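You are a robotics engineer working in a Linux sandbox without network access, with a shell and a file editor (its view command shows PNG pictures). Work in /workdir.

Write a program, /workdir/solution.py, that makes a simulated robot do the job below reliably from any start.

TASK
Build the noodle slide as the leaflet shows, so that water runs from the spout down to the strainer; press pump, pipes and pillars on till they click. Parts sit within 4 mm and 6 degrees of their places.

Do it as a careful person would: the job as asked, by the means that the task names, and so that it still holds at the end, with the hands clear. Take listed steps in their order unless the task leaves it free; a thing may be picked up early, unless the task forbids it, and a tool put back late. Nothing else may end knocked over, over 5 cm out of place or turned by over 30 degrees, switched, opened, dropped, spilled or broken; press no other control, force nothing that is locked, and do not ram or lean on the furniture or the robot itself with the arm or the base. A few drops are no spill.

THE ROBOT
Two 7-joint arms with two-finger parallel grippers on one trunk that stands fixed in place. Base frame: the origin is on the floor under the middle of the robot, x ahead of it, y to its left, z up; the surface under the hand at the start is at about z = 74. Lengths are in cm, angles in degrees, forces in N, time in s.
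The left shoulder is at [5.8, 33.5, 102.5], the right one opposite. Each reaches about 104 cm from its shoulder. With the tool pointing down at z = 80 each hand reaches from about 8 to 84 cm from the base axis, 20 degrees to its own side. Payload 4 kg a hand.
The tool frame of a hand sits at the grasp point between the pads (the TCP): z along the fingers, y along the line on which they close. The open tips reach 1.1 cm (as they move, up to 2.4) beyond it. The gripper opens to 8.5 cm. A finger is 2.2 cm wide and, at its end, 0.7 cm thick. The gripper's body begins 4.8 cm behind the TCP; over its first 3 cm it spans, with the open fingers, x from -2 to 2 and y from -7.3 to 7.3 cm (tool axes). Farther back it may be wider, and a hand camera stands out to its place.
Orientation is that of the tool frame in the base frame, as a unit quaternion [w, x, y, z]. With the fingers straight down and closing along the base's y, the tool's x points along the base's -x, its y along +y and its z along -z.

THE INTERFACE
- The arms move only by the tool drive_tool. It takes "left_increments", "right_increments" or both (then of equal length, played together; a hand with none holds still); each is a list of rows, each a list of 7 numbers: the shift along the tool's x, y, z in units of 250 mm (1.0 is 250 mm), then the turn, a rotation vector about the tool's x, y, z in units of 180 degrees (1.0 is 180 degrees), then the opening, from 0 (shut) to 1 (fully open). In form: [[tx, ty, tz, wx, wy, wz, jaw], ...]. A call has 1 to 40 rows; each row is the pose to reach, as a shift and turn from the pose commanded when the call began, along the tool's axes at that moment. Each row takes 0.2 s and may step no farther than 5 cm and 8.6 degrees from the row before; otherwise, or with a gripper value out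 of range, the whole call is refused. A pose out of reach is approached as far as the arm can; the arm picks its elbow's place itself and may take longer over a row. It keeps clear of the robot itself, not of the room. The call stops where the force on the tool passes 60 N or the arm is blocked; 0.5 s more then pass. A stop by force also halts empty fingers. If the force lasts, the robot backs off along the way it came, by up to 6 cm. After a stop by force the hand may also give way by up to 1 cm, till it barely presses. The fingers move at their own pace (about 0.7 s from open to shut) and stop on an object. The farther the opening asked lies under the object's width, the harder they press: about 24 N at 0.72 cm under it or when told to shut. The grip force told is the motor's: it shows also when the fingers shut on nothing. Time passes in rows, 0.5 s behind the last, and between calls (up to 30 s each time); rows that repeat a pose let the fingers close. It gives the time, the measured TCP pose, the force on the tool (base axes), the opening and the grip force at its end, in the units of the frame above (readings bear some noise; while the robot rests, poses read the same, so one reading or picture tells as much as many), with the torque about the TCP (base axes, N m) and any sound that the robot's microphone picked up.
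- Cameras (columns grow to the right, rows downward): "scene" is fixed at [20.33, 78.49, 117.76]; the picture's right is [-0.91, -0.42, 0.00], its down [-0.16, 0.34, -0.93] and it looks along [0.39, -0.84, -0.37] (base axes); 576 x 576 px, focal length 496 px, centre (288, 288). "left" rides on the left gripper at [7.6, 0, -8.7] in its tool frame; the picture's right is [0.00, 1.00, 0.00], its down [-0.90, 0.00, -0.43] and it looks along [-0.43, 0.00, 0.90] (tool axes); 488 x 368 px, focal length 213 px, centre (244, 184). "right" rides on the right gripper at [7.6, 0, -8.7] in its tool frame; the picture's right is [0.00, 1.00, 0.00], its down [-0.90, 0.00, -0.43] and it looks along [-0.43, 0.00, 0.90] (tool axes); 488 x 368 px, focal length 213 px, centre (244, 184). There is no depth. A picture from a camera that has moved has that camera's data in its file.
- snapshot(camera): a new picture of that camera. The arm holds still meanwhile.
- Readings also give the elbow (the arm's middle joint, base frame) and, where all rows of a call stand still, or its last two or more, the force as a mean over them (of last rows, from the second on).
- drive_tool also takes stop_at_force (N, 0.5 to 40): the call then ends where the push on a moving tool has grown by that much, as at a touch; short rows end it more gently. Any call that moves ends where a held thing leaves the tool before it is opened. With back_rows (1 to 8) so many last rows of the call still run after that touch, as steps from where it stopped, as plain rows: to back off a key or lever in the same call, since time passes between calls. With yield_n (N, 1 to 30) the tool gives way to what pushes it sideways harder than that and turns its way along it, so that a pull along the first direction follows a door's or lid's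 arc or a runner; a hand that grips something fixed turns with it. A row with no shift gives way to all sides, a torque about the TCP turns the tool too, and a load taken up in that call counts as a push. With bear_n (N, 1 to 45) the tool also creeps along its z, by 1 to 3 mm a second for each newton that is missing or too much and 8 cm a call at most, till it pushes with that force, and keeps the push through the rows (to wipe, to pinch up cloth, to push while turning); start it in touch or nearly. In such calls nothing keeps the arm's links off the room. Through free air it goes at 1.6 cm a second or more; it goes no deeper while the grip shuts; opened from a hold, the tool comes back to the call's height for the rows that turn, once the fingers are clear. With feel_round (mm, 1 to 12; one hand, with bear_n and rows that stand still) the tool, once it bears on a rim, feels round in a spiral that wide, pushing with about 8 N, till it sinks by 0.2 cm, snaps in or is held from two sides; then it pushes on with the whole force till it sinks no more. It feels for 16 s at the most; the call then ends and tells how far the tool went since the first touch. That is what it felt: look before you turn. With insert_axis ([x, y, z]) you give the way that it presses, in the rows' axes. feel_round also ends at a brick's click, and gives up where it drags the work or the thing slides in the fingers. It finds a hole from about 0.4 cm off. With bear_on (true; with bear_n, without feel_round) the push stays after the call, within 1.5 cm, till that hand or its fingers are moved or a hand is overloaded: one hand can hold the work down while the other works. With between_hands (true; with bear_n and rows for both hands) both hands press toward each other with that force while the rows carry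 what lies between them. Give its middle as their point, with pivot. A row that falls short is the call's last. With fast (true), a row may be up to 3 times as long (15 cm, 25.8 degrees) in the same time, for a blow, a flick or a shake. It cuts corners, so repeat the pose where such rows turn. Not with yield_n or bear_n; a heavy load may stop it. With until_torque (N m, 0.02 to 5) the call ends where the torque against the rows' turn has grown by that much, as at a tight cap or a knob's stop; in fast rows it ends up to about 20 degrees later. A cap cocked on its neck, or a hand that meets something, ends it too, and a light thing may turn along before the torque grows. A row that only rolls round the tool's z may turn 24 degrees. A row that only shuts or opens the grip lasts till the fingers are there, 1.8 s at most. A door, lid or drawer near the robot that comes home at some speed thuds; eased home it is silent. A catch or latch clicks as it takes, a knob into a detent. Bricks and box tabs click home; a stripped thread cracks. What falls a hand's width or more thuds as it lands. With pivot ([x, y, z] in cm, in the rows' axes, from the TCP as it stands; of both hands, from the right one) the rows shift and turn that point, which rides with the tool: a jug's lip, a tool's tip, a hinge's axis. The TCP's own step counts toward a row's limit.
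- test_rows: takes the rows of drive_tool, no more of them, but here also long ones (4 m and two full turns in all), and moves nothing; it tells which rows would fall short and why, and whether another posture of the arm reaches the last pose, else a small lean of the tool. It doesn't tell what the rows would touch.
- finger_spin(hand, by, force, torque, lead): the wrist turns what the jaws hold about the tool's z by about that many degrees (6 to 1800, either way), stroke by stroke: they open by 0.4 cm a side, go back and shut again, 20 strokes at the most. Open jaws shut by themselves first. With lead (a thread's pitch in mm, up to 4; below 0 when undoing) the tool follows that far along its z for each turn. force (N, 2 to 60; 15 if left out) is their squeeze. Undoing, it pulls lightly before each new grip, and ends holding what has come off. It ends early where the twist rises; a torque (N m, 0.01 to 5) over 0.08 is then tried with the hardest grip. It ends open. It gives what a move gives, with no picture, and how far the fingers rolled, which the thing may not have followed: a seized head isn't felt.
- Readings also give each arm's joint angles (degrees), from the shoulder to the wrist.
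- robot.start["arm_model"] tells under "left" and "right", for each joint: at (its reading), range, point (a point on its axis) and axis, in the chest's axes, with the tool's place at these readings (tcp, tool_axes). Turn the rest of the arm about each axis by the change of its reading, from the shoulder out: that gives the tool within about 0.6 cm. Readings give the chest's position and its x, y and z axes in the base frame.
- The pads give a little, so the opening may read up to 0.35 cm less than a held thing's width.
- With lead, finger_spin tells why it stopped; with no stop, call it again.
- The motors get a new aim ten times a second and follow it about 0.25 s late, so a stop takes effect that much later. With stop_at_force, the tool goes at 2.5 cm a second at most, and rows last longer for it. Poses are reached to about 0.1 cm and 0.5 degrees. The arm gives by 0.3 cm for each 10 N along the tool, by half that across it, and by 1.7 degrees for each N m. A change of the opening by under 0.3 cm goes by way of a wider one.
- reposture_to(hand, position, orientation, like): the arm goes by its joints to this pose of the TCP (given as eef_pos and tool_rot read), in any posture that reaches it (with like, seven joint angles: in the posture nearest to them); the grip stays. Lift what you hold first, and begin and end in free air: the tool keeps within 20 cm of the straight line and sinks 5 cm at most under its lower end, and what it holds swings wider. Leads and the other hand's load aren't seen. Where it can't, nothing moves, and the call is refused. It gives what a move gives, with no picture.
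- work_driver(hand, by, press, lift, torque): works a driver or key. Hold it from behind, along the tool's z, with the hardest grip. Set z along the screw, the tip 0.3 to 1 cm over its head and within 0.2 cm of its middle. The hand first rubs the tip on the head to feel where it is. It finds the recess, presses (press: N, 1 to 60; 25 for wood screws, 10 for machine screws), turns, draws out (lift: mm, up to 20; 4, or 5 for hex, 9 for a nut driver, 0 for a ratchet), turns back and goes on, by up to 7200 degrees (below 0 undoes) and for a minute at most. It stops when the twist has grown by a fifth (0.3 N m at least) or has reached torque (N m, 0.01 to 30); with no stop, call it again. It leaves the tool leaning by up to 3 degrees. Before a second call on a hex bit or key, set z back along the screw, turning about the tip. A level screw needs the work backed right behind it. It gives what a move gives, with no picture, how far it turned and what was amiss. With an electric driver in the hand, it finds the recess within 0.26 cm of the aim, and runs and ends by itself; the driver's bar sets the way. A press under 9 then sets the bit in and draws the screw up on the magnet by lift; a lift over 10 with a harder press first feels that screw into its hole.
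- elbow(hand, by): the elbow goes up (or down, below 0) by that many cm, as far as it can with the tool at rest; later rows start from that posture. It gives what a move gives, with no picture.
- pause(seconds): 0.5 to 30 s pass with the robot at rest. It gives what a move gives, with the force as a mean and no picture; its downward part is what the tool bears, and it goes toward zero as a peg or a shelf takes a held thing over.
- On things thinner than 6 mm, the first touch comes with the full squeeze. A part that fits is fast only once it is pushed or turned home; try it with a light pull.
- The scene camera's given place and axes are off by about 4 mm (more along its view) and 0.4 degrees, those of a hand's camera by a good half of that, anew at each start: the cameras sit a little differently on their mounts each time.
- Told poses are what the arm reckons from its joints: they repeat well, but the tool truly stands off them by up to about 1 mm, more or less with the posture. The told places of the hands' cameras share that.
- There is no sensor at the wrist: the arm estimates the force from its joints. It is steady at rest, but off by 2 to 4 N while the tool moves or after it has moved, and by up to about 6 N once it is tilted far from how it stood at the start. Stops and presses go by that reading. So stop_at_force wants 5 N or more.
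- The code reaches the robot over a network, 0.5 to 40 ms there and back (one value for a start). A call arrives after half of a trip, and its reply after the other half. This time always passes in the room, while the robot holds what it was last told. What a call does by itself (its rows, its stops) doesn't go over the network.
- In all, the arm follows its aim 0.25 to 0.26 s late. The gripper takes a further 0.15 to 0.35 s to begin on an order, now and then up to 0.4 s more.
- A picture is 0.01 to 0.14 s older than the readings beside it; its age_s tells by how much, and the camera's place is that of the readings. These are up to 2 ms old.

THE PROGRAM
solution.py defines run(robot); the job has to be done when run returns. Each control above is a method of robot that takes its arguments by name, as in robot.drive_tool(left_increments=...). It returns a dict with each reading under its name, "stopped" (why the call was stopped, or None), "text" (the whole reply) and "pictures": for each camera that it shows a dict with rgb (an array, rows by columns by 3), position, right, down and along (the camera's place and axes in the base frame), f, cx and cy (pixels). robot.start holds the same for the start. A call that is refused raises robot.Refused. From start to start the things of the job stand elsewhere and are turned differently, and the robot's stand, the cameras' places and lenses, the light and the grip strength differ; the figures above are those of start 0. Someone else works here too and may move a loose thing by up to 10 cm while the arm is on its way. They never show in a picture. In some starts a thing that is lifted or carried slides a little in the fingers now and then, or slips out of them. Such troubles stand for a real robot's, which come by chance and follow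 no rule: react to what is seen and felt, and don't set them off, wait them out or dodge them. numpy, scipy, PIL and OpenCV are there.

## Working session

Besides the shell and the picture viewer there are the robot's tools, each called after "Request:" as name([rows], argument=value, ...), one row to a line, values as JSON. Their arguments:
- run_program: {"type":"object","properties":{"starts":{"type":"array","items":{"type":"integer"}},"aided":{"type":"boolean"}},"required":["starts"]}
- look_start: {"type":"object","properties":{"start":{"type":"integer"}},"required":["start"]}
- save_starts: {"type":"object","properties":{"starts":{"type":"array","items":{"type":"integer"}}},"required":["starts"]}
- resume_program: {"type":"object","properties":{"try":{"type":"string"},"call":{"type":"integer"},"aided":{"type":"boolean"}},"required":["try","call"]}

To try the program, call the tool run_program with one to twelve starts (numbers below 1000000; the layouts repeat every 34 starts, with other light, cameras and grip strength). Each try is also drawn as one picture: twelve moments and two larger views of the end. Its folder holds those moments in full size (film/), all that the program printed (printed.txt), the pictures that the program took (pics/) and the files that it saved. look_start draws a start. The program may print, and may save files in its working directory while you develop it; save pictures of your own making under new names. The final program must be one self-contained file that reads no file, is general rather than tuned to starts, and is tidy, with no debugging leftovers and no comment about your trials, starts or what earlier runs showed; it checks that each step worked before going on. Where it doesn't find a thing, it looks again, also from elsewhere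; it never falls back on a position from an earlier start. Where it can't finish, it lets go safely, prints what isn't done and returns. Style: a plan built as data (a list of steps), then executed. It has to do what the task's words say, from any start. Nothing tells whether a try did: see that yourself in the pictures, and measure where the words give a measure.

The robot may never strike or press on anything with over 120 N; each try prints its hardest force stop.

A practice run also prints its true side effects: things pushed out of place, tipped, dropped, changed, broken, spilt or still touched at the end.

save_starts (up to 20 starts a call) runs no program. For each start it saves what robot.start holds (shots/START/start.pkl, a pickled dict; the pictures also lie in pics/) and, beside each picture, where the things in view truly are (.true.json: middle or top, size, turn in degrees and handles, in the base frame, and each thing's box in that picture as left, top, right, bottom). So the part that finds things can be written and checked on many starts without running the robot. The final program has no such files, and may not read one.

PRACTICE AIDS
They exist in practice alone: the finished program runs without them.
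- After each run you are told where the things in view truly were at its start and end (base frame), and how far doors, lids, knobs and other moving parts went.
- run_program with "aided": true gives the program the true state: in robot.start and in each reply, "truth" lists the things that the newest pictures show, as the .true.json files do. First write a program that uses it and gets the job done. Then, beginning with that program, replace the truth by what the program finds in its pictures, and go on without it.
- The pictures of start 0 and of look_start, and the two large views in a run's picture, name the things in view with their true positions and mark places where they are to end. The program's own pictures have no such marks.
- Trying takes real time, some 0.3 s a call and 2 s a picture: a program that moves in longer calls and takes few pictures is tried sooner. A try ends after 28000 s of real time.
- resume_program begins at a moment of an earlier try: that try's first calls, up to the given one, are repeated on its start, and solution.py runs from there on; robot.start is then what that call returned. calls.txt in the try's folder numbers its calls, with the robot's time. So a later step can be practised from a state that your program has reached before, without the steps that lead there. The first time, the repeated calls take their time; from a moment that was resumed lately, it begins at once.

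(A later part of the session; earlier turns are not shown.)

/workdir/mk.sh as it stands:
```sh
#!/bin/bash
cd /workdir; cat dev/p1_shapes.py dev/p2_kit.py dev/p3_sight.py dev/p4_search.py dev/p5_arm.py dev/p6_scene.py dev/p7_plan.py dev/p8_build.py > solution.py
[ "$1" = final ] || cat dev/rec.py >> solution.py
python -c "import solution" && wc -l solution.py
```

Request:
run_program(starts=[150,151,152,153,154,155,170,171,172,173,174,175], aided=true)

```text
start 150: the program ran to its end; ended at 672 s after 391 calls; force stops 0; side effects: none; picture: runs/044_start150/film.png
truly, at the start (base frame, cm): green chute middle [44.5, 24.6, 76.4], turned -69.0 degrees; green chute middle [53.6, 20.4, 76.4], turned 90.0 degrees; green chute middle [60.3, 23.9, 76.4], turned 90.0 degrees; green chute middle [73.8, 28.7, 76.4], turned -142.0 degrees; blue filter sleeve middle [36.8, -12.1, 75.4], turned -115.0 degrees; water spout middle [69.9, 13.8, 75.6], turned 30.0 degrees; noodle strainer middle [52.1, -28.9, 76.0], turned -88.0 degrees; red relish pot middle [48.4, -40.7, 76.0], turned 155.0 degrees; red relish pot middle [61.3, -27.9, 76.0], turned 137.0 degrees; red pillar middle [74.3, -23.9, 82.4], turned -32.0 degrees; yellow pillar middle [43.2, -32.1, 80.4], turned 155.0 degrees; blue pillar middle [68.8, -32.2, 78.4], turned 100.0 degrees; white pillar middle [74.1, -52.5, 76.4], turned -175.0 degrees; little white pump middle [37.3, -39.9, 76.4], turned 107.0 degrees; long green pipe middle [57.5, -38.7, 79.9], turned -79.0 degrees; short brown pipe middle [63.1, -46.1, 78.3], turned -155.0 degrees
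truly, at the end (base frame, cm): green chute middle [58.1, 0.5, 80.4], turned 180.0 degrees; green chute middle [54.7, -16.6, 88.4], turned 0.0 degrees; green chute middle [47.9, -6.4, 92.4], turned -89.0 degrees; green chute middle [64.9, -9.7, 84.4], turned 90.0 degrees; blue filter sleeve middle [51.9, -3.6, 76.0], turned -86.0 degrees; water spout middle [50.3, -1.9, 97.2], turned 135.0 degrees; noodle strainer middle [47.3, 1.5, 76.6], turned 175.0 degrees; red relish pot middle [54.2, -10.6, 76.6], turned -133.0 degrees; red relish pot middle [59.9, -8.4, 76.6], turned -138.0 degrees; red pillar middle [47.9, -6.5, 83.0], turned 0.0 degrees; yellow pillar middle [54.8, -16.6, 81.0], turned 180.0 degrees; blue pillar middle [64.9, -9.7, 79.0], turned 90.0 degrees; white pillar middle [58.0, 0.4, 77.0], turned -180.0 degrees; little white pump middle [51.9, -3.6, 77.0], turned 94.0 degrees; long green pipe middle [51.9, -3.6, 83.9], turned -49.0 degrees; short brown pipe middle [51.9, -3.6, 92.7], turned -141.0 degrees
set a chute on the white pillar: the chute isn't where it was

start 151: the program ran to its end; ended at 625 s after 376 calls; force stops 0; side effects: none; picture: runs/044_start151/film.png
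truly, at the start (base frame, cm): green chute middle [56.0, 35.4, 76.4], turned -86.0 degrees; green chute middle [63.2, 34.3, 76.4], turned 89.0 degrees; green chute middle [73.1, 28.1, 76.4], turned -80.0 degrees; green chute middle [86.1, 36.9, 76.4], turned 67.0 degrees; blue filter sleeve middle [64.6, -23.5, 75.4], turned 136.0 degrees; water spout middle [48.6, 31.5, 75.6], turned 84.0 degrees; noodle strainer middle [47.1, -10.1, 76.0], turned 4.0 degrees; red relish pot middle [68.1, -45.9, 76.0], turned 161.0 degrees; red relish pot middle [86.6, -40.0, 76.0], turned -32.0 degrees; red pillar middle [56.2, -24.0, 82.4], turned 155.0 degrees; yellow pillar middle [50.1, -22.0, 80.4], turned -157.0 degrees; blue pillar middle [68.6, -38.2, 78.4], turned -105.0 degrees; white pillar middle [75.4, -24.9, 76.4], turned -17.0 degrees; little white pump middle [55.9, -33.1, 76.4], turned 94.0 degrees; long green pipe middle [65.9, -31.5, 79.9], turned -69.0 degrees; short brown pipe middle [77.3, -35.1, 78.3], turned 72.0 degrees
truly, at the end (base frame, cm): green chute middle [64.8, -6.5, 88.4], turned 0.0 degrees; green chute middle [58.0, 3.7, 92.4], turned -90.0 degrees; green chute middle [68.2, 10.5, 80.4], turned 180.0 degrees; green chute middle [75.0, 0.3, 84.4], turned 90.0 degrees; blue filter sleeve middle [62.0, 6.5, 76.0], turned 121.0 degrees; water spout middle [60.4, 8.2, 97.2], turned 135.0 degrees; noodle strainer middle [57.4, 11.5, 76.6], turned -20.0 degrees; red relish pot middle [64.3, -0.6, 76.6], turned -99.0 degrees; red relish pot middle [69.9, 1.6, 76.6], turned -17.0 degrees; red pillar middle [58.0, 3.6, 83.0], turned 179.0 degrees; yellow pillar middle [64.8, -6.5, 81.0], turned 179.0 degrees; blue pillar middle [75.0, 0.4, 79.0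], turned -90.0 degrees; white pillar middle [68.1, 10.5, 77.0], turned -90.0 degrees; little white pump middle [62.0, 6.5, 77.0], turned 113.0 degrees; long green pipe middle [62.0, 6.5, 83.9], turned -46.0 degrees; short brown pipe middle [62.0, 6.5, 92.7], turned 68.0 degrees

start 152: the program ran to its end; ended at 645 s after 392 calls; force stops 0; side effects: none; picture: runs/044_start152/film.png
truly, at the start (base frame, cm): green chute middle [50.8, 25.3, 76.4], turned -80.0 degrees; green chute middle [58.6, 24.8, 76.4], turned 90.0 degrees; green chute middle [66.1, 28.2, 76.4], turned -90.0 degrees; green chute middle [79.5, 35.7, 76.4], turned 23.0 degrees; blue filter sleeve middle [85.2, -39.9, 75.4], turned -36.0 degrees; water spout middle [42.0, 21.6, 75.6], turned 100.0 degrees; noodle strainer middle [50.1, -27.8, 76.0], turned -70.0 degrees; red relish pot middle [64.9, -31.2, 76.0], turned -4.0 degrees; red relish pot middle [43.3, -39.8, 76.0], turned -125.0 degrees; red pillar middle [42.7, -47.2, 82.4], turned -72.0 degrees; yellow pillar middle [78.0, -23.3, 80.4], turned -84.0 degrees; blue pillar middle [50.6, -39.3, 78.4], turned -66.0 degrees; white pillar middle [43.0, 7.8, 76.4], turned 14.0 degrees; little white pump middle [42.0, -14.1, 76.4], turned -9.0 degrees; long green pipe middle [67.7, -42.3, 79.9], turned -79.0 degrees; short brown pipe middle [58.3, -40.4, 78.3], turned 167.0 degrees
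truly, at the end (base frame, cm): green chute middle [63.2, 5.5, 80.4], turned -180.0 degrees; green chute middle [70.1, -4.8, 84.4], turned 90.0 degrees; green chute middle [53.1, -1.4, 92.4], turned -90.0 degrees; green chute middle [59.8, -11.5, 88.4], turned 0.0 degrees; blue filter sleeve middle [57.1, 1.5, 76.0], turned -12.0 degrees; water spout middle [55.4, 3.2, 97.2], turned 135.0 degrees; noodle strainer middle [52.4, 6.5, 76.6], turned -129.0 degrees; red relish pot middle [59.4, -5.6, 76.6], turned 47.0 degrees; red relish pot middle [65.0, -3.4, 76.6], turned -149.0 degrees; red pillar middle [53.0, -1.4, 83.0], turned -90.0 degrees; yellow pillar middle [59.9, -11.5, 81.0], turned -91.0 degrees; blue pillar middle [70.0, -4.6, 79.0], turned -90.0 degrees; white pillar middle [63.1, 5.5, 77.0], turned 0.0 degrees; little white pump middle [57.0, 1.5, 77.0], turned 14.0 degrees; long green pipe middle [57.0, 1.5, 83.9], turned -37.0 degrees; short brown pipe middle [57.0, 1.5, 92.7], turned 168.0 degrees
press the pump onto the round peg: the pump isn't where it was

start 153: the program ran to its end; ended at 749 s after 433 calls; force stops 0; side effects: none; picture: runs/044_start153/film.png
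truly, at the start (base frame, cm): green chute middle [45.6, 39.5, 76.4], turned -93.0 degrees; green chute middle [53.6, 34.5, 76.4], turned 87.0 degrees; green chute middle [67.0, 36.0, 76.4], turned -86.0 degrees; green chute middle [77.9, 41.2, 76.4], turned -104.0 degrees; blue filter sleeve middle [39.9, -15.1, 75.4], turned 82.0 degrees; water spout middle [36.7, 19.0, 75.6], turned 92.0 degrees; noodle strainer middle [51.2, -16.9, 76.0], turned 180.0 degrees; red relish pot middle [65.7, -21.5, 76.0], turned 150.0 degrees; red relish pot middle [51.4, -34.9, 76.0], turned -179.0 degrees; red pillar middle [64.7, -12.2, 82.4], turned -69.0 degrees; yellow pillar middle [79.0, -27.3, 80.4], turned -142.0 degrees; blue pillar middle [75.6, -14.0, 78.4], turned -43.0 degrees; white pillar middle [64.5, -38.6, 76.4], turned -155.0 degrees; little white pump middle [43.7, -26.7, 76.4], turned -15.0 degrees; long green pipe middle [58.1, -32.4, 79.9], turned -58.0 degrees; short brown pipe middle [67.4, -28.2, 78.3], turned -79.0 degrees
truly, at the end (base frame, cm): green chute middle [58.4, 15.6, 80.4], turned 180.0 degrees; green chute middle [55.0, -1.4, 88.4], turned 0.0 degrees; green chute middle [65.1, 5.4, 84.4], turned 90.0 degrees; green chute middle [48.1, 8.8, 92.4], turned -90.0 degrees; blue filter sleeve middle [52.2, 11.7, 76.0], turned 113.0 degrees; water spout middle [50.5, 13.3, 97.2], turned 135.0 degrees; noodle strainer middle [47.5, 16.7, 76.6], turned -108.0 degrees; red relish pot middle [60.1, 6.8, 76.6], turned -151.0 degrees; red relish pot middle [54.5, 4.6, 76.6], turned -98.0 degrees; red pillar middle [48.1, 8.8, 83.0], turned -90.0 degrees; yellow pillar middle [55.0, -1.4, 81.0], turned 180.0 degrees; blue pillar middle [65.1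, 5.5, 79.0], turned -90.0 degrees; white pillar middle [58.3, 15.6, 77.0], turned -90.0 degrees; little white pump middle [52.2, 11.6, 77.0], turned -25.0 degrees; long green pipe middle [52.2, 11.6, 83.9], turned -16.0 degrees; short brown pipe middle [52.2, 11.6, 92.7], turned -78.0 degrees
press the pump onto the round peg: the pump isn't where it was
set the spout on the brown pipe, over the top chute: the spout doesn't sit right

start 154: the program ran to its end; ended at 584 s after 368 calls; force stops 0; side effects: none; picture: runs/044_start154/film.png
truly, at the start (base frame, cm): green chute middle [48.0, 13.7, 76.4], turned -86.0 degrees; green chute middle [57.7, 14.2, 76.4], turned 96.0 degrees; green chute middle [40.5, 17.4, 76.4], turned -88.0 degrees; green chute middle [75.2, 15.9, 76.4], turned 18.0 degrees; blue filter sleeve middle [43.9, -45.2, 75.4], turned -92.0 degrees; water spout middle [42.7, -8.1, 75.6], turned 103.0 degrees; noodle strainer middle [55.9, -42.2, 76.0], turned 39.0 degrees; red relish pot middle [71.4, -59.1, 76.0], turned 21.0 degrees; red relish pot middle [46.9, -53.0, 76.0], turned -133.0 degrees; red pillar middle [59.7, -54.9, 82.4], turned 76.0 degrees; yellow pillar middle [89.6, -38.0, 80.4], turned -29.0 degrees; blue pillar middle [77.9, -44.6, 78.4], turned 99.0 degrees; white pillar middle [67.2, -41.5, 76.4], turned 52.0 degrees; little white pump middle [45.0, -33.8, 76.4], turned -112.0 degrees; long green pipe middle [69.7, -51.1, 79.9], turned -80.0 degrees; short brown pipe middle [53.5, -60.9, 78.3], turned -151.0 degrees
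truly, at the end (base frame, cm): green chute middle [69.9, -14.7, 84.4], turned 91.0 degrees; green chute middle [63.1, -4.5, 80.4], turned 179.0 degrees; green chute middle [59.8, -21.5, 88.4], turned 0.0 degrees; green chute middle [52.9, -11.3, 92.4], turned -90.0 degrees; blue filter sleeve middle [56.9, -8.6, 76.0], turned -35.0 degrees; water spout middle [55.3, -6.9, 97.2], turned 134.0 degrees; noodle strainer middle [52.3, -3.5, 76.6], turned 1.0 degrees; red relish pot middle [64.8, -13.3, 76.6], turned 64.0 degrees; red relish pot middle [59.3, -15.6, 76.6], turned -126.0 degrees; red pillar middle [52.9, -11.4, 83.0], turned 89.0 degrees; yellow pillar middle [59.8, -21.5, 81.0], turned 90.0 degrees; blue pillar middle [69.9, -14.6, 79.0], turned 90.0 degrees; white pillar middle [63.0, -4.5, 77.0], turned 90.0 degrees; little white pump middle [56.9, -8.5, 77.0], turned -133.0 degrees; long green pipe middle [56.9, -8.5, 83.9], turned -39.0 degrees; short brown pipe middle [56.9, -8.5, 92.7], turned -122.0 degrees

start 155: the program ran to its end; ended at 587 s after 365 calls; force stops 0; side effects: none; picture: runs/044_start155/film.png
truly, at the start (base frame, cm): green chute middle [41.3, 24.3, 76.4], turned -97.0 degrees; green chute middle [48.6, 25.4, 76.4], turned 90.0 degrees; green chute middle [57.2, 27.2, 76.4], turned -94.0 degrees; green chute middle [74.4, 33.0, 76.4], turned 150.0 degrees; blue filter sleeve middle [32.8, -15.5, 75.4], turned -115.0 degrees; water spout middle [32.1, 23.7, 75.6], turned -71.0 degrees; noodle strainer middle [52.7, -28.1, 76.0], turned 79.0 degrees; red relish pot middle [34.3, -48.2, 76.0], turned -49.0 degrees; red relish pot middle [68.5, -44.3, 76.0], turned 12.0 degrees; red pillar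 middle [62.6, -28.1, 82.4], turned 161.0 degrees; yellow pillar middle [44.2, -43.0, 80.4], turned -19.0 degrees; blue pillar middle [50.5, -39.3, 78.4], turned 95.0 degrees; white pillar middle [40.7, -24.4, 76.4], turned 126.0 degrees; little white pump middle [32.8, -7.6, 76.4], turned -127.0 degrees; long green pipe middle [61.8, -35.1, 79.9], turned -96.0 degrees; short brown pipe middle [33.3, -31.8, 78.3], turned 134.0 degrees
truly, at the end (base frame, cm): green chute middle [49.8, -11.5, 88.4], turned 0.0 degrees; green chute middle [43.0, -1.3, 92.4], turned -90.0 degrees; green chute middle [60.0, -4.7, 84.4], turned 90.0 degrees; green chute middle [53.2, 5.5, 80.4], turned 180.0 degrees; blue filter sleeve middle [47.0, 1.5, 76.0], turned -114.0 degrees; water spout middle [45.4, 3.2, 97.2], turned 135.0 degrees; noodle strainer middle [42.4, 6.5, 76.6], turned -20.0 degrees; red relish pot middle [55.0, -3.4, 76.6], turned 16.0 degrees; red relish pot middle [49.3, -5.6, 76.6], turned 73.0 degrees; red pillar middle [43.0, -1.4, 83.0], turned 180.0 degrees; yellow pillar middle [49.9, -11.5, 81.0], turned 0.0 degrees; blue pillar middle [60.0, -4.6, 79.0], turned 90.0 degrees; white pillar middle [53.1, 5.5, 77.0], turned -180.0 degrees; little white pump middle [47.0, 1.5, 77.0], turned -105.0 degrees; long green pipe middle [47.0, 1.5, 83.9], turned -102.0 degrees; short brown pipe middle [47.0, 1.5, 92.7], turned 137.0 degrees

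start 170: the program ran to its end; ended at 576 s after 364 calls; force stops 0; side effects: none; picture: runs/044_start170/film.png
truly, at the start (base frame, cm): green chute middle [43.9, 25.0, 76.4], turned -95.0 degrees; green chute middle [51.9, 25.4, 76.4], turned 83.0 degrees; green chute middle [64.8, 28.3, 76.4], turned -90.0 degrees; green chute middle [77.9, 29.8, 76.4], turned 175.0 degrees; blue filter sleeve middle [45.6, -48.0, 75.4], turned 57.0 degrees; water spout middle [32.8, 11.6, 75.6], turned 100.0 degrees; noodle strainer middle [47.4, -27.0, 76.0], turned 156.0 degrees; red relish pot middle [76.4, -41.1, 76.0], turned 156.0 degrees; red relish pot middle [41.2, -40.0, 76.0], turned -26.0 degrees; red pillar middle [71.2, 16.9, 82.4], turned -177.0 degrees; yellow pillar middle [66.8, -32.4, 80.4], turned 148.0 degrees; blue pillar middle [74.8, -19.2, 78.4], turned 27.0 degrees; white pillar middle [73.0, -29.0, 76.4], turned 11.0 degrees; little white pump middle [37.9, -16.7, 76.4], turned 70.0 degrees; long green pipe middle [51.9, -35.3, 79.9], turned -97.0 degrees; short brown pipe middle [76.2, -6.8, 78.3], turned -81.0 degrees
truly, at the end (base frame, cm): green chute middle [65.0, -4.7, 84.4], turned 90.0 degrees; green chute middle [58.2, 5.5, 80.4], turned 180.0 degrees; green chute middle [48.0, -1.3, 92.4], turned -90.0 degrees; green chute middle [54.8, -11.5, 88.4], turned 1.0 degrees; blue filter sleeve middle [51.9, 1.5, 76.0], turned 110.0 degrees; water spout middle [50.3, 3.2, 97.2], turned 135.0 degrees; noodle strainer middle [47.3, 6.5, 76.6], turned 111.0 degrees; red relish pot middle [54.3, -5.5, 76.6], turned -134.0 degrees; red relish pot middle [59.9, -3.4, 76.6], turned 10.0 degrees; red pillar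 middle [48.0, -1.4, 83.0], turned -180.0 degrees; yellow pillar middle [54.9, -11.5, 81.0], turned 180.0 degrees; blue pillar middle [65.0, -4.6, 79.0], turned 0.0 degrees; white pillar middle [58.1, 5.5, 77.0], turned 0.0 degrees; little white pump middle [52.0, 1.5, 77.0], turned 82.0 degrees; long green pipe middle [52.0, 1.5, 83.9], turned -70.0 degrees; short brown pipe middle [52.0, 1.5, 92.7], turned 77.0 degrees

start 171: the program ran to its end; ended at 627 s after 386 calls; force stops 0; side effects: none; picture: runs/044_start171/film.png
truly, at the start (base frame, cm): green chute middle [45.4, 21.8, 76.4], turned -93.0 degrees; green chute middle [54.5, 23.7, 76.4], turned 91.0 degrees; green chute middle [62.3, 19.3, 76.4], turned -96.0 degrees; green chute middle [75.7, 27.9, 76.4], turned -70.0 degrees; blue filter sleeve middle [36.9, -9.0, 75.4], turned 127.0 degrees; water spout middle [38.3, 16.4, 75.6], turned 89.0 degrees; noodle strainer middle [47.9, -30.8, 76.0], turned 113.0 degrees; red relish pot middle [39.6, -42.8, 76.0], turned 46.0 degrees; red relish pot middle [51.0, -57.3, 76.0], turned 80.0 degrees; red pillar middle [65.2, -28.1, 82.4], turned 50.0 degrees; yellow pillar middle [68.3, -47.4, 80.4], turned -90.0 degrees; blue pillar middle [47.3, -44.7, 78.4], turned -12.0 degrees; white pillar middle [72.5, -41.8, 76.4], turned -108.0 degrees; little white pump middle [36.2, -34.6, 76.4], turned 134.0 degrees; long green pipe middle [57.5, -42.9, 79.9], turned -58.0 degrees; short brown pipe middle [64.5, -53.5, 78.3], turned 122.0 degrees
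truly, at the end (base frame, cm): green chute middle [58.2, 0.5, 80.4], turned 180.0 degrees; green chute middle [64.9, -9.8, 84.4], turned 90.0 degrees; green chute middle [47.9, -6.3, 92.4], turned -90.0 degrees; green chute middle [54.8, -16.5, 88.4], turned 0.0 degrees; blue filter sleeve middle [51.9, -3.5, 76.0], turned 146.0 degrees; water spout middle [50.3, -1.8, 97.2], turned 135.0 degrees; noodle strainer middle [47.4, 1.5, 76.6], turned 64.0 degrees; red relish pot middle [59.9, -8.4, 76.6], turned 97.0 degrees; red relish pot middle [54.3, -10.6, 76.6], turned 171.0 degrees; red pillar middle [48.0, -6.4, 83.0], turned 90.0 degrees; yellow pillar middle [54.9, -16.5, 81.0], turned -91.0 degrees; blue pillar middle [65.0, -9.7, 79.0], turned -1.0 degrees; white pillar middle [58.1, 0.5, 77.0], turned 180.0 degrees; little white pump middle [52.0, -3.5, 77.0], turned -77.0 degrees; long green pipe middle [52.0, -3.5, 83.9], turned -15.0 degrees; short brown pipe middle [52.0, -3.5, 92.7], turned 139.0 degrees
press the pump onto the round peg: the pump isn't where it was

start 172: the program ran to its end; ended at 579 s after 368 calls; force stops 0; side effects: none; picture: runs/044_start172/film.png
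truly, at the start (base frame, cm): green chute middle [37.2, 39.9, 76.4], turned 118.0 degrees; green chute middle [48.6, 30.4, 76.4], turned 90.0 degrees; green chute middle [55.7, 40.8, 76.4], turned 87.0 degrees; green chute middle [64.0, 28.6, 76.4], turned 91.0 degrees; blue filter sleeve middle [38.3, -46.6, 75.4], turned -27.0 degrees; water spout middle [30.0, 13.8, 75.6], turned -137.0 degrees; noodle strainer middle [56.3, -40.3, 76.0], turned -175.0 degrees; red relish pot middle [40.4, -25.5, 76.0], turned 28.0 degrees; red relish pot middle [37.4, -35.0, 76.0], turned -84.0 degrees; red pillar middle [73.3, -17.9, 82.4], turned -4.0 degrees; yellow pillar middle [54.5, -24.1, 80.4], turned -17.0 degrees; blue pillar middle [67.2, -33.7, 78.4], turned -129.0 degrees; white pillar middle [81.1, -24.0, 76.4], turned -61.0 degrees; little white pump middle [33.1, -21.7, 76.4], turned -26.0 degrees; long green pipe middle [50.4, -30.1, 79.9], turned -101.0 degrees; short brown pipe middle [62.7, -19.3, 78.3], turned 86.0 degrees
truly, at the end (base frame, cm): green chute middle [60.0, 0.3, 84.4], turned 90.0 degrees; green chute middle [43.0, 3.7, 92.4], turned -90.0 degrees; green chute middle [49.8, -6.5, 88.4], turned 0.0 degrees; green chute middle [53.2, 10.5, 80.4], turned 180.0 degrees; blue filter sleeve middle [47.1, 6.5, 76.0], turned 45.0 degrees; water spout middle [45.4, 8.2, 97.2], turned 135.0 degrees; noodle strainer middle [42.4, 11.5, 76.6], turned 154.0 degrees; red relish pot middle [49.4, -0.6, 76.6], turned 47.0 degrees; red relish pot middle [55.0, 1.6, 76.6], turned -47.0 degrees; red pillar middle [43.0, 3.6, 83.0], turned 0.0 degrees; yellow pillar middle [49.9, -6.5, 81.0], turned 0.0 degrees; blue pillar middle [60.0, 0.4, 79.0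], turned -90.0 degrees; white pillar middle [53.1, 10.5, 77.0], turned -180.0 degrees; little white pump middle [47.0, 6.5, 77.0], turned 17.0 degrees; long green pipe middle [47.0, 6.5, 83.9], turned -59.0 degrees; short brown pipe middle [47.0, 6.5, 92.7], turned 76.0 degrees

start 173: the program ran to its end; ended at 624 s after 389 calls; force stops 0; side effects: none; picture: runs/044_start173/film.png
truly, at the start (base frame, cm): green chute middle [40.5, 28.6, 76.4], turned -86.0 degrees; green chute middle [47.7, 41.3, 76.4], turned -93.0 degrees; green chute middle [54.6, 29.0, 76.4], turned -92.0 degrees; green chute middle [73.6, 33.3, 76.4], turned 18.0 degrees; blue filter sleeve middle [33.2, -15.5, 75.4], turned -73.0 degrees; water spout middle [34.1, 20.6, 75.6], turned 88.0 degrees; noodle strainer middle [48.5, -20.4, 76.0], turned -77.0 degrees; red relish pot middle [41.3, -30.7, 76.0], turned -98.0 degrees; red relish pot middle [39.7, -39.8, 76.0], turned -133.0 degrees; red pillar middle [68.1, -24.4, 82.4], turned -140.0 degrees; yellow pillar middle [61.2, -33.1, 80.4], turned -55.0 degrees; blue pillar middle [69.5, -12.9, 78.4], turned 23.0 degrees; white pillar middle [68.4, -30.2, 76.4], turned 86.0 degrees; little white pump middle [49.8, -32.7, 76.4], turned -174.0 degrees; long green pipe middle [54.9, -35.6, 79.9], turned -90.0 degrees; short brown pipe middle [59.9, -26.1, 78.3], turned 60.0 degrees
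truly, at the end (base frame, cm): green chute middle [43.0, 3.7, 92.4], turned -90.0 degrees; green chute middle [53.2, 10.5, 80.4], turned -180.0 degrees; green chute middle [60.0, 0.3, 84.4], turned 90.0 degrees; green chute middle [49.8, -6.5, 88.4], turned 0.0 degrees; blue filter sleeve middle [47.0, 6.5, 76.0], turned -11.0 degrees; water spout middle [45.3, 8.2, 97.2], turned 134.0 degrees; noodle strainer middle [42.4, 11.5, 76.6], turned -65.0 degrees; red relish pot middle [49.3, -0.6, 76.6], turned -36.0 degrees; red relish pot middle [54.9, 1.7, 76.6], turned -94.0 degrees; red pillar middle [43.0, 3.6, 83.0], turned 180.0 degrees; yellow pillar middle [49.9, -6.5, 81.0], turned -90.0 degrees; blue pillar middle [60.0, 0.4, 79.0], turned 0.0 degrees; white pillar middle [53.1, 10.5, 77.0], turned 0.0 degrees; little white pump middle [47.0, 6.5, 77.0], turned 63.0 degrees; long green pipe middle [47.0, 6.5, 83.9], turned -35.0 degrees; short brown pipe middle [47.0, 6.5, 92.7], turned 46.0 degrees

start 174: the program ran to its end; ended at 991 s after 532 calls; force stops 0; side effects: none; picture: runs/044_start174/film.png
truly, at the start (base frame, cm): green chute middle [51.7, 22.8, 76.4], turned -85.0 degrees; green chute middle [58.6, 25.4, 76.4], turned 90.0 degrees; green chute middle [65.9, 28.0, 76.4], turned 89.0 degrees; green chute middle [81.6, 20.9, 76.4], turned -10.0 degrees; blue filter sleeve middle [43.1, -40.7, 75.4], turned -161.0 degrees; water spout middle [44.6, 18.1, 75.6], turned 103.0 degrees; noodle strainer middle [50.9, -25.3, 76.0], turned -67.0 degrees; red relish pot middle [83.3, -37.5, 76.0], turned 7.0 degrees; red relish pot middle [52.1, -51.5, 76.0], turned 138.0 degrees; red pillar middle [65.6, -31.0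, 82.4], turned -70.0 degrees; yellow pillar middle [66.8, -24.3, 80.4], turned -160.0 degrees; blue pillar middle [67.6, -47.7, 78.4], turned -33.0 degrees; white pillar middle [53.1, -38.2, 76.4], turned 162.0 degrees; little white pump middle [73.1, -31.4, 76.4], turned -160.0 degrees; long green pipe middle [69.0, -39.8, 79.9], turned -85.0 degrees; short brown pipe middle [63.6, -39.5, 78.3], turned 118.0 degrees
truly, at the end (base frame, cm): green chute middle [52.9, -1.6, 92.4], turned -90.0 degrees; green chute middle [69.9, -4.9, 84.4], turned 90.0 degrees; green chute middle [63.1, 5.3, 80.4], turned -180.0 degrees; green chute middle [59.7, -11.8, 88.4], turned 0.0 degrees; blue filter sleeve middle [56.9, 1.2, 76.0], turned -122.0 degrees; water spout middle [55.2, 2.9, 97.2], turned 135.0 degrees; noodle strainer middle [52.2, 6.2, 76.6], turned -117.0 degrees; red relish pot middle [64.8, -3.7, 76.6], turned 15.0 degrees; red relish pot middle [59.1, -5.9, 76.6], turned -152.0 degrees; red pillar middle [52.9, -1.7, 83.0], turned -90.0 degrees; yellow pillar middle [59.8, -11.8, 81.0], turned -90.0 degrees; blue pillar middle [69.9, -4.8, 79.0], turned 0.0 degrees; white pillar middle [63.0, 5.2, 77.0], turned 180.0 degrees; little white pump middle [56.9, 1.2, 77.0], turned -162.0 degrees; long green pipe middle [56.9, 1.2, 83.9], turned -45.0 degrees; short brown pipe middle [56.9, 1.2, 92.7], turned 132.0 degrees
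press the pump onto the round peg: the pump isn't where it was
set a chute on the yellow pillar: the chute slipped out of the fingers
set a chute on the red pillar: the chute slipped out of the fingers

start 175: the program ran to its end; ended at 577 s after 366 calls; force stops 0; side effects: none; picture: runs/044_start175/film.png
truly, at the start (base frame, cm): green chute middle [36.3, 18.6, 76.4], turned -96.0 degrees; green chute middle [50.4, 27.2, 76.4], turned 70.0 degrees; green chute middle [60.8, 24.8, 76.4], turned -91.0 degrees; green chute middle [73.5, 33.1, 76.4], turned 46.0 degrees; blue filter sleeve middle [43.2, -35.7, 75.4], turned 43.0 degrees; water spout middle [39.2, 33.3, 75.6], turned 25.0 degrees; noodle strainer middle [48.0, -23.8, 76.0], turned -86.0 degrees; red relish pot middle [70.7, -43.2, 76.0], turned 160.0 degrees; red relish pot middle [45.1, -44.4, 76.0], turned -8.0 degrees; red pillar middle [75.0, -3.4, 82.4], turned -52.0 degrees; yellow pillar middle [66.0, -22.7, 80.4], turned 129.0 degrees; blue pillar middle [50.8, -37.0, 78.4], turned -161.0 degrees; white pillar middle [38.0, -46.6, 76.4], turned 112.0 degrees; little white pump middle [60.7, -33.0, 76.4], turned 9.0 degrees; long green pipe middle [58.1, -26.7, 79.9], turned -72.0 degrees; short brown pipe middle [68.8, -35.2, 78.3], turned 41.0 degrees
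truly, at the end (base frame, cm): green chute middle [58.1, 5.4, 80.4], turned 180.0 degrees; green chute middle [48.0, -1.4, 92.4], turned -90.0 degrees; green chute middle [64.9, -4.8, 84.4], turned 90.0 degrees; green chute middle [54.7, -11.6, 88.4], turned 0.0 degrees; blue filter sleeve middle [52.0, 1.4, 76.0], turned 96.0 degrees; water spout middle [50.3, 3.0, 97.2], turned 136.0 degrees; noodle strainer middle [47.3, 6.4, 76.6], turned 162.0 degrees; red relish pot middle [59.9, -3.5, 76.6], turned -149.0 degrees; red relish pot middle [54.3, -5.6, 76.6], turned 65.0 degrees; red pillar middle [47.9, -1.5, 83.0], turned -90.0 degrees; yellow pillar middle [54.8, -11.6, 81.0], turned 90.0 degrees; blue pillar middle [64.9, -4.7, 79.0], turned -90.0 degrees; white pillar middle [58.1, 5.4, 77.0], turned 89.0 degrees; little white pump middle [51.9, 1.4, 77.0], turned 3.0 degrees; long green pipe middle [51.9, 1.4, 83.9], turned -44.0 degrees; short brown pipe middle [51.9, 1.4, 92.7], turned 48.0 degrees
```

```bash
cd /workdir; python chk.py 044; grep -n -i -B12 -A25 "doesn't sit right" runs/044_start153/trace.txt | cut -c1-220 | head -90
```

```text
044_start150 OK worst 0.11cm 1.0deg basin yaw 0.0 feels 0 minq 0.19
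     slide 58 [-0.01 -0.    0.01 -0.04 -2.23  0.05] 0.52
     [241]    !! attempt the chute isn't where it was
044_start151 OK worst 0.09cm 0.8deg basin yaw -0.2 feels 1 minq 0.29
044_start152 OK worst 0.17cm 1.0deg basin yaw 0.0 feels 0 minq 0.24
     [52]    !! attempt the pump isn't where it was
044_start153 OK worst 0.10cm 0.3deg basin yaw -0.3 feels 1 minq 0.21
     slide 87 [-0.03  0.   -0.04 -0.09 -2.12  0.06] 0.47
     slide 166 [ 0.14 -0.01 -0.39 -0.06 -0.71  0.06] 0.33
     slide 381 [ 0.02 -0.01 -0.01 -0.02 -0.2  -0.74] 0.27
     [53]    !! attempt the pump isn't where it was
     [386]    !! attempt the spout doesn't sit right
044_start154 OK worst 0.12cm 1.0deg basin yaw 0.0 feels 2 minq 0.22
044_start155 OK worst 0.11cm 0.0deg basin yaw 0.0 feels 0 minq 0.17
044_start170 OK worst 0.11cm 1.0deg basin yaw 0.0 feels 0 minq 0.24
     slide 329 [ 0.06  0.01  0.03  0.02 -0.24  0.02] 0.22
044_start171 OK worst 0.13cm 0.8deg basin yaw -0.2 feels 0 minq 0.19
     [48]    !! attempt the pump isn't where it was
044_start172 OK worst 0.10cm 0.0deg basin yaw 0.0 feels 1 minq 0.17
044_start173 OK worst 0.12cm 1.0deg basin yaw 0.0 feels 0 minq 0.26
     slide 314 [-0.03 -0.   -0.28 -0.    0.25  0.01] 0.52
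     [164]     plan_detour -> (T(0.1 right red pillar <[ 67.99 -24.33  74.  ] yaw38.6 lean0.0> tilt0 o3.5 [ 0.  0. 13.] 180 180) <[ 46.7  -24.06  74.  ] yaw0.0 lean0.0>)  
044_start174 OK worst 0.22cm 0.2deg basin yaw 0.2 feels 1 minq 0.24
     slide 179 [ 0.01  0.02  0.25  0.28 -0.75  0.01] 0.57
     slide 255 [-0.04 -0.    0.32 -0.18 -0.04 -0.04] 0.63
     slide 295 [ 0.02 -0.01 -0.35 -0.02  0.3   0.08] 0.55
     [48]    !! attempt the pump isn't where it was
     [312]    !! attempt the chute slipped out of the fingers
     [350]     plan_detour -> (T(6.5 left chute <[54.08 21.77 75.4 ] yaw89.7 lean78.0> tilt72 o5.4 [0.   2.33 0.86] 0 0) <[65.67 25.9  74.94] yaw0.0 lean16.0>)  4s
     [360]    !! attempt the chute slipped out of the fingers
     [382]     plan_detour -> (T(12.1 right chute <[53.93 21.29 78.11] yaw85.6 lean176.0> tilt132 o5.4 [ 0.    1.53 -0.67] 0 0) <[63.34 25.25 75.4 ] yaw90.9 lean78.0>)  7s
     [423]     plan_detour -> (T(6.5 left chute <[63.32 25.14 75.4 ] yaw90.6 lean78.0> tilt72 o5.4 [0.   2.33 0.86] 0 0) <[65.67 25.9  74.94] yaw0.0 lean16.0>)  
044_start175 OK worst 0.08cm 1.1deg basin yaw -0.1 feels 1 minq 0.16
190-[367]     fit_part ->   42s
191-[367] attempt  set the spout on the brown pipe, over the top chute 0
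192-[367] pick  T(1.8 right spout <[36.84 16.66 74.  ] yaw89.7 lean0.0> tilt0 o4.7 [0.  0.  2.9] 0 0)
193-[371]     relocate ->  spout<[36.83 16.72 74.  ] yaw91.7 lean0.0> 
194-[373]       {'stop_at_force': 9.0} -> [36.9, 16.68, 76.93] F[0.6, -0.1, 0.7] w4.73  
195-[377]     pick ->  w3.2 hold <[-0.02  0.06  0.01] yaw0.5 lean0.3> 16s
196-[381]     check_hold -> ([ 0.02 -0.01 -0.01 -0.02 -0.2  -0.74] 0.27)
197-[381]     track_basin -> True <[56.77  7.09 74.  ] yaw-0.3 lean0.0> 
198-[383]       {'stop_at_force': 8.0} -> [52.2, 11.71, 98.54] F[-3.2, -1.2, 2.0] w3.17 stopped in row 12 (right hand): the force on the tool changed by as mu 
199-[383]     seat -> True gap 0.06 18s
200-[386]     track_basin -> True <[56.78  7.15 74.  ] yaw-0.3 lean0.0> 
201-[386]     misfit -> ((0.30 0.52 <[52.16 11.68 95.71] yaw143.1 lean0.2>) 1.86)  
202:[386]    !! fit_part the spout doesn't sit right
203:[386]    !! attempt the spout doesn't sit right
204-[386] look_again 
205-[404]     track_basin -> True <[56.68  7.16 74.  ] yaw-0.1 lean0.0> 
206-[404]     misfit -> ((0.28 0.33 <[64.98  5.47 82.02] yaw89.9 lean1.6>) 0.37)  
207-[404]     misfit -> ((0.34 0.40 <[55.05 -1.44 86.02] yaw-0.4 lean0.5>) 0.22)  
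208-[404]     misfit -> ((0.32 0.35 <[58.27 15.55 78.04] yaw179.9 lean0.0>) 0.27)  
209-[404]     misfit -> ((0.23 0.29 <[48.14  8.76 90.08] yaw-89.9 lean0.7>) 0.17)  
210-[404]     misfit -> ((0.33 0.41 <[54.52  4.65 74.78] yaw-0.1 lean4.1>) 0.90)  
211-[404]     misfit -> ((0.24 0.38 <[60.14  6.76 74.82] yaw-0.1 lean0.9>) 0.28)  
212-[404]     misfit -> ((0.26 0.38 <[47.53 16.66 74.74] yaw-0.1 lean0.6>) 0.24)  
213-[404]     find_parts ->  spout:[52.2 11.7] 
214-[404]     find_toppled ->  spout:[50.4 13.2 97.3]0 24s
215-[404] attempt  set the spout on the brown pipe, over the top chute 0
216-[404] pick  T(2.5 left spout <[52.19 11.68 95.71] yaw140.4 lean0.2> tilt0 o4.7 [0.  0.  2.9] 0 0)
217-[407]     relocate ->  spout<[52.16 11.71 95.71] yaw142.4 lean0.2> 
218-[409]       {'stop_at_force': 9.0} -> [52.17, 11.73, 98.63] F[-0.7, -1.2, 1.1] w4.73  
219-[413]     pick ->  w3.2 hold <[ 0.01 -0.05 -0.06] yaw1.1 lean0.4> 34s
220-[417]     check_hold -> ([-0.02  0.01  0.05 -0.   -0.07  0.03] 0.54)
221-[417]     track_basin -> True <[56.65  7.16 74.  ] yaw-0.2 lean0.0> 
222-[419]       {'stop_at_force': 8.0} -> [52.17, 11.6, 98.61] F[-0.5, 0.2, 0.6] w3.2 stopped in row 11 (left hand): the force on the tool changed by as muc 
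223-[419]     seat -> True gap -0.00 11s
224-[422]     track_basin -> True <[56.57  7.17 74.  ] yaw-0.3 lean0.0> 
225-[422]     misfit -> ((0.36 0.53 <[52.1  11.76 95.52] yaw134.1 lean0.3>) 0.17)  
226-[422]     fit_part ->   50s
227-[432]     track_basin -> True <[56.65  7.21 74.  ] yaw-0.1 lean0.0> 
228-[432]     misfit -> ((0.30 0.34 <[65.04  5.53 82.07] yaw90.1 lean0.2>) 0.28)  
```

```bash
cd /workdir; rm -rf dev_044; cp -r dev dev_044; ./mk.sh final; grep -n -E "pickle|open\(|truth|TEST|DROPS|time\." solution.py; md5sum solution.py; tail -12 solution.py
```

```text
1811 solution.py
707:SHORTEST_STRETCH, LONGEST_STRETCH, SHARPEST_BEND = 30.0, 72.0, 110.0
866:    def open(self):
1302:    if not (SHORTEST_STRETCH < stretch <= LONGEST_STRETCH and bend < SHARPEST_BEND and abs(roll) < 148
1642:        arm.open()
1653:            arm.open()
7bb972628a832a57fa84ab9bb55b57d4  solution.py
                    self.park(arm)
                return
            except Setback as setback:
                print(f"withdrawing: {setback}")


def run(robot):
    builder = Builder(robot)
    builder.build()
    builder.withdraw()
    for step in builder.scene.undone():
        print("not done:", step.text)
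```

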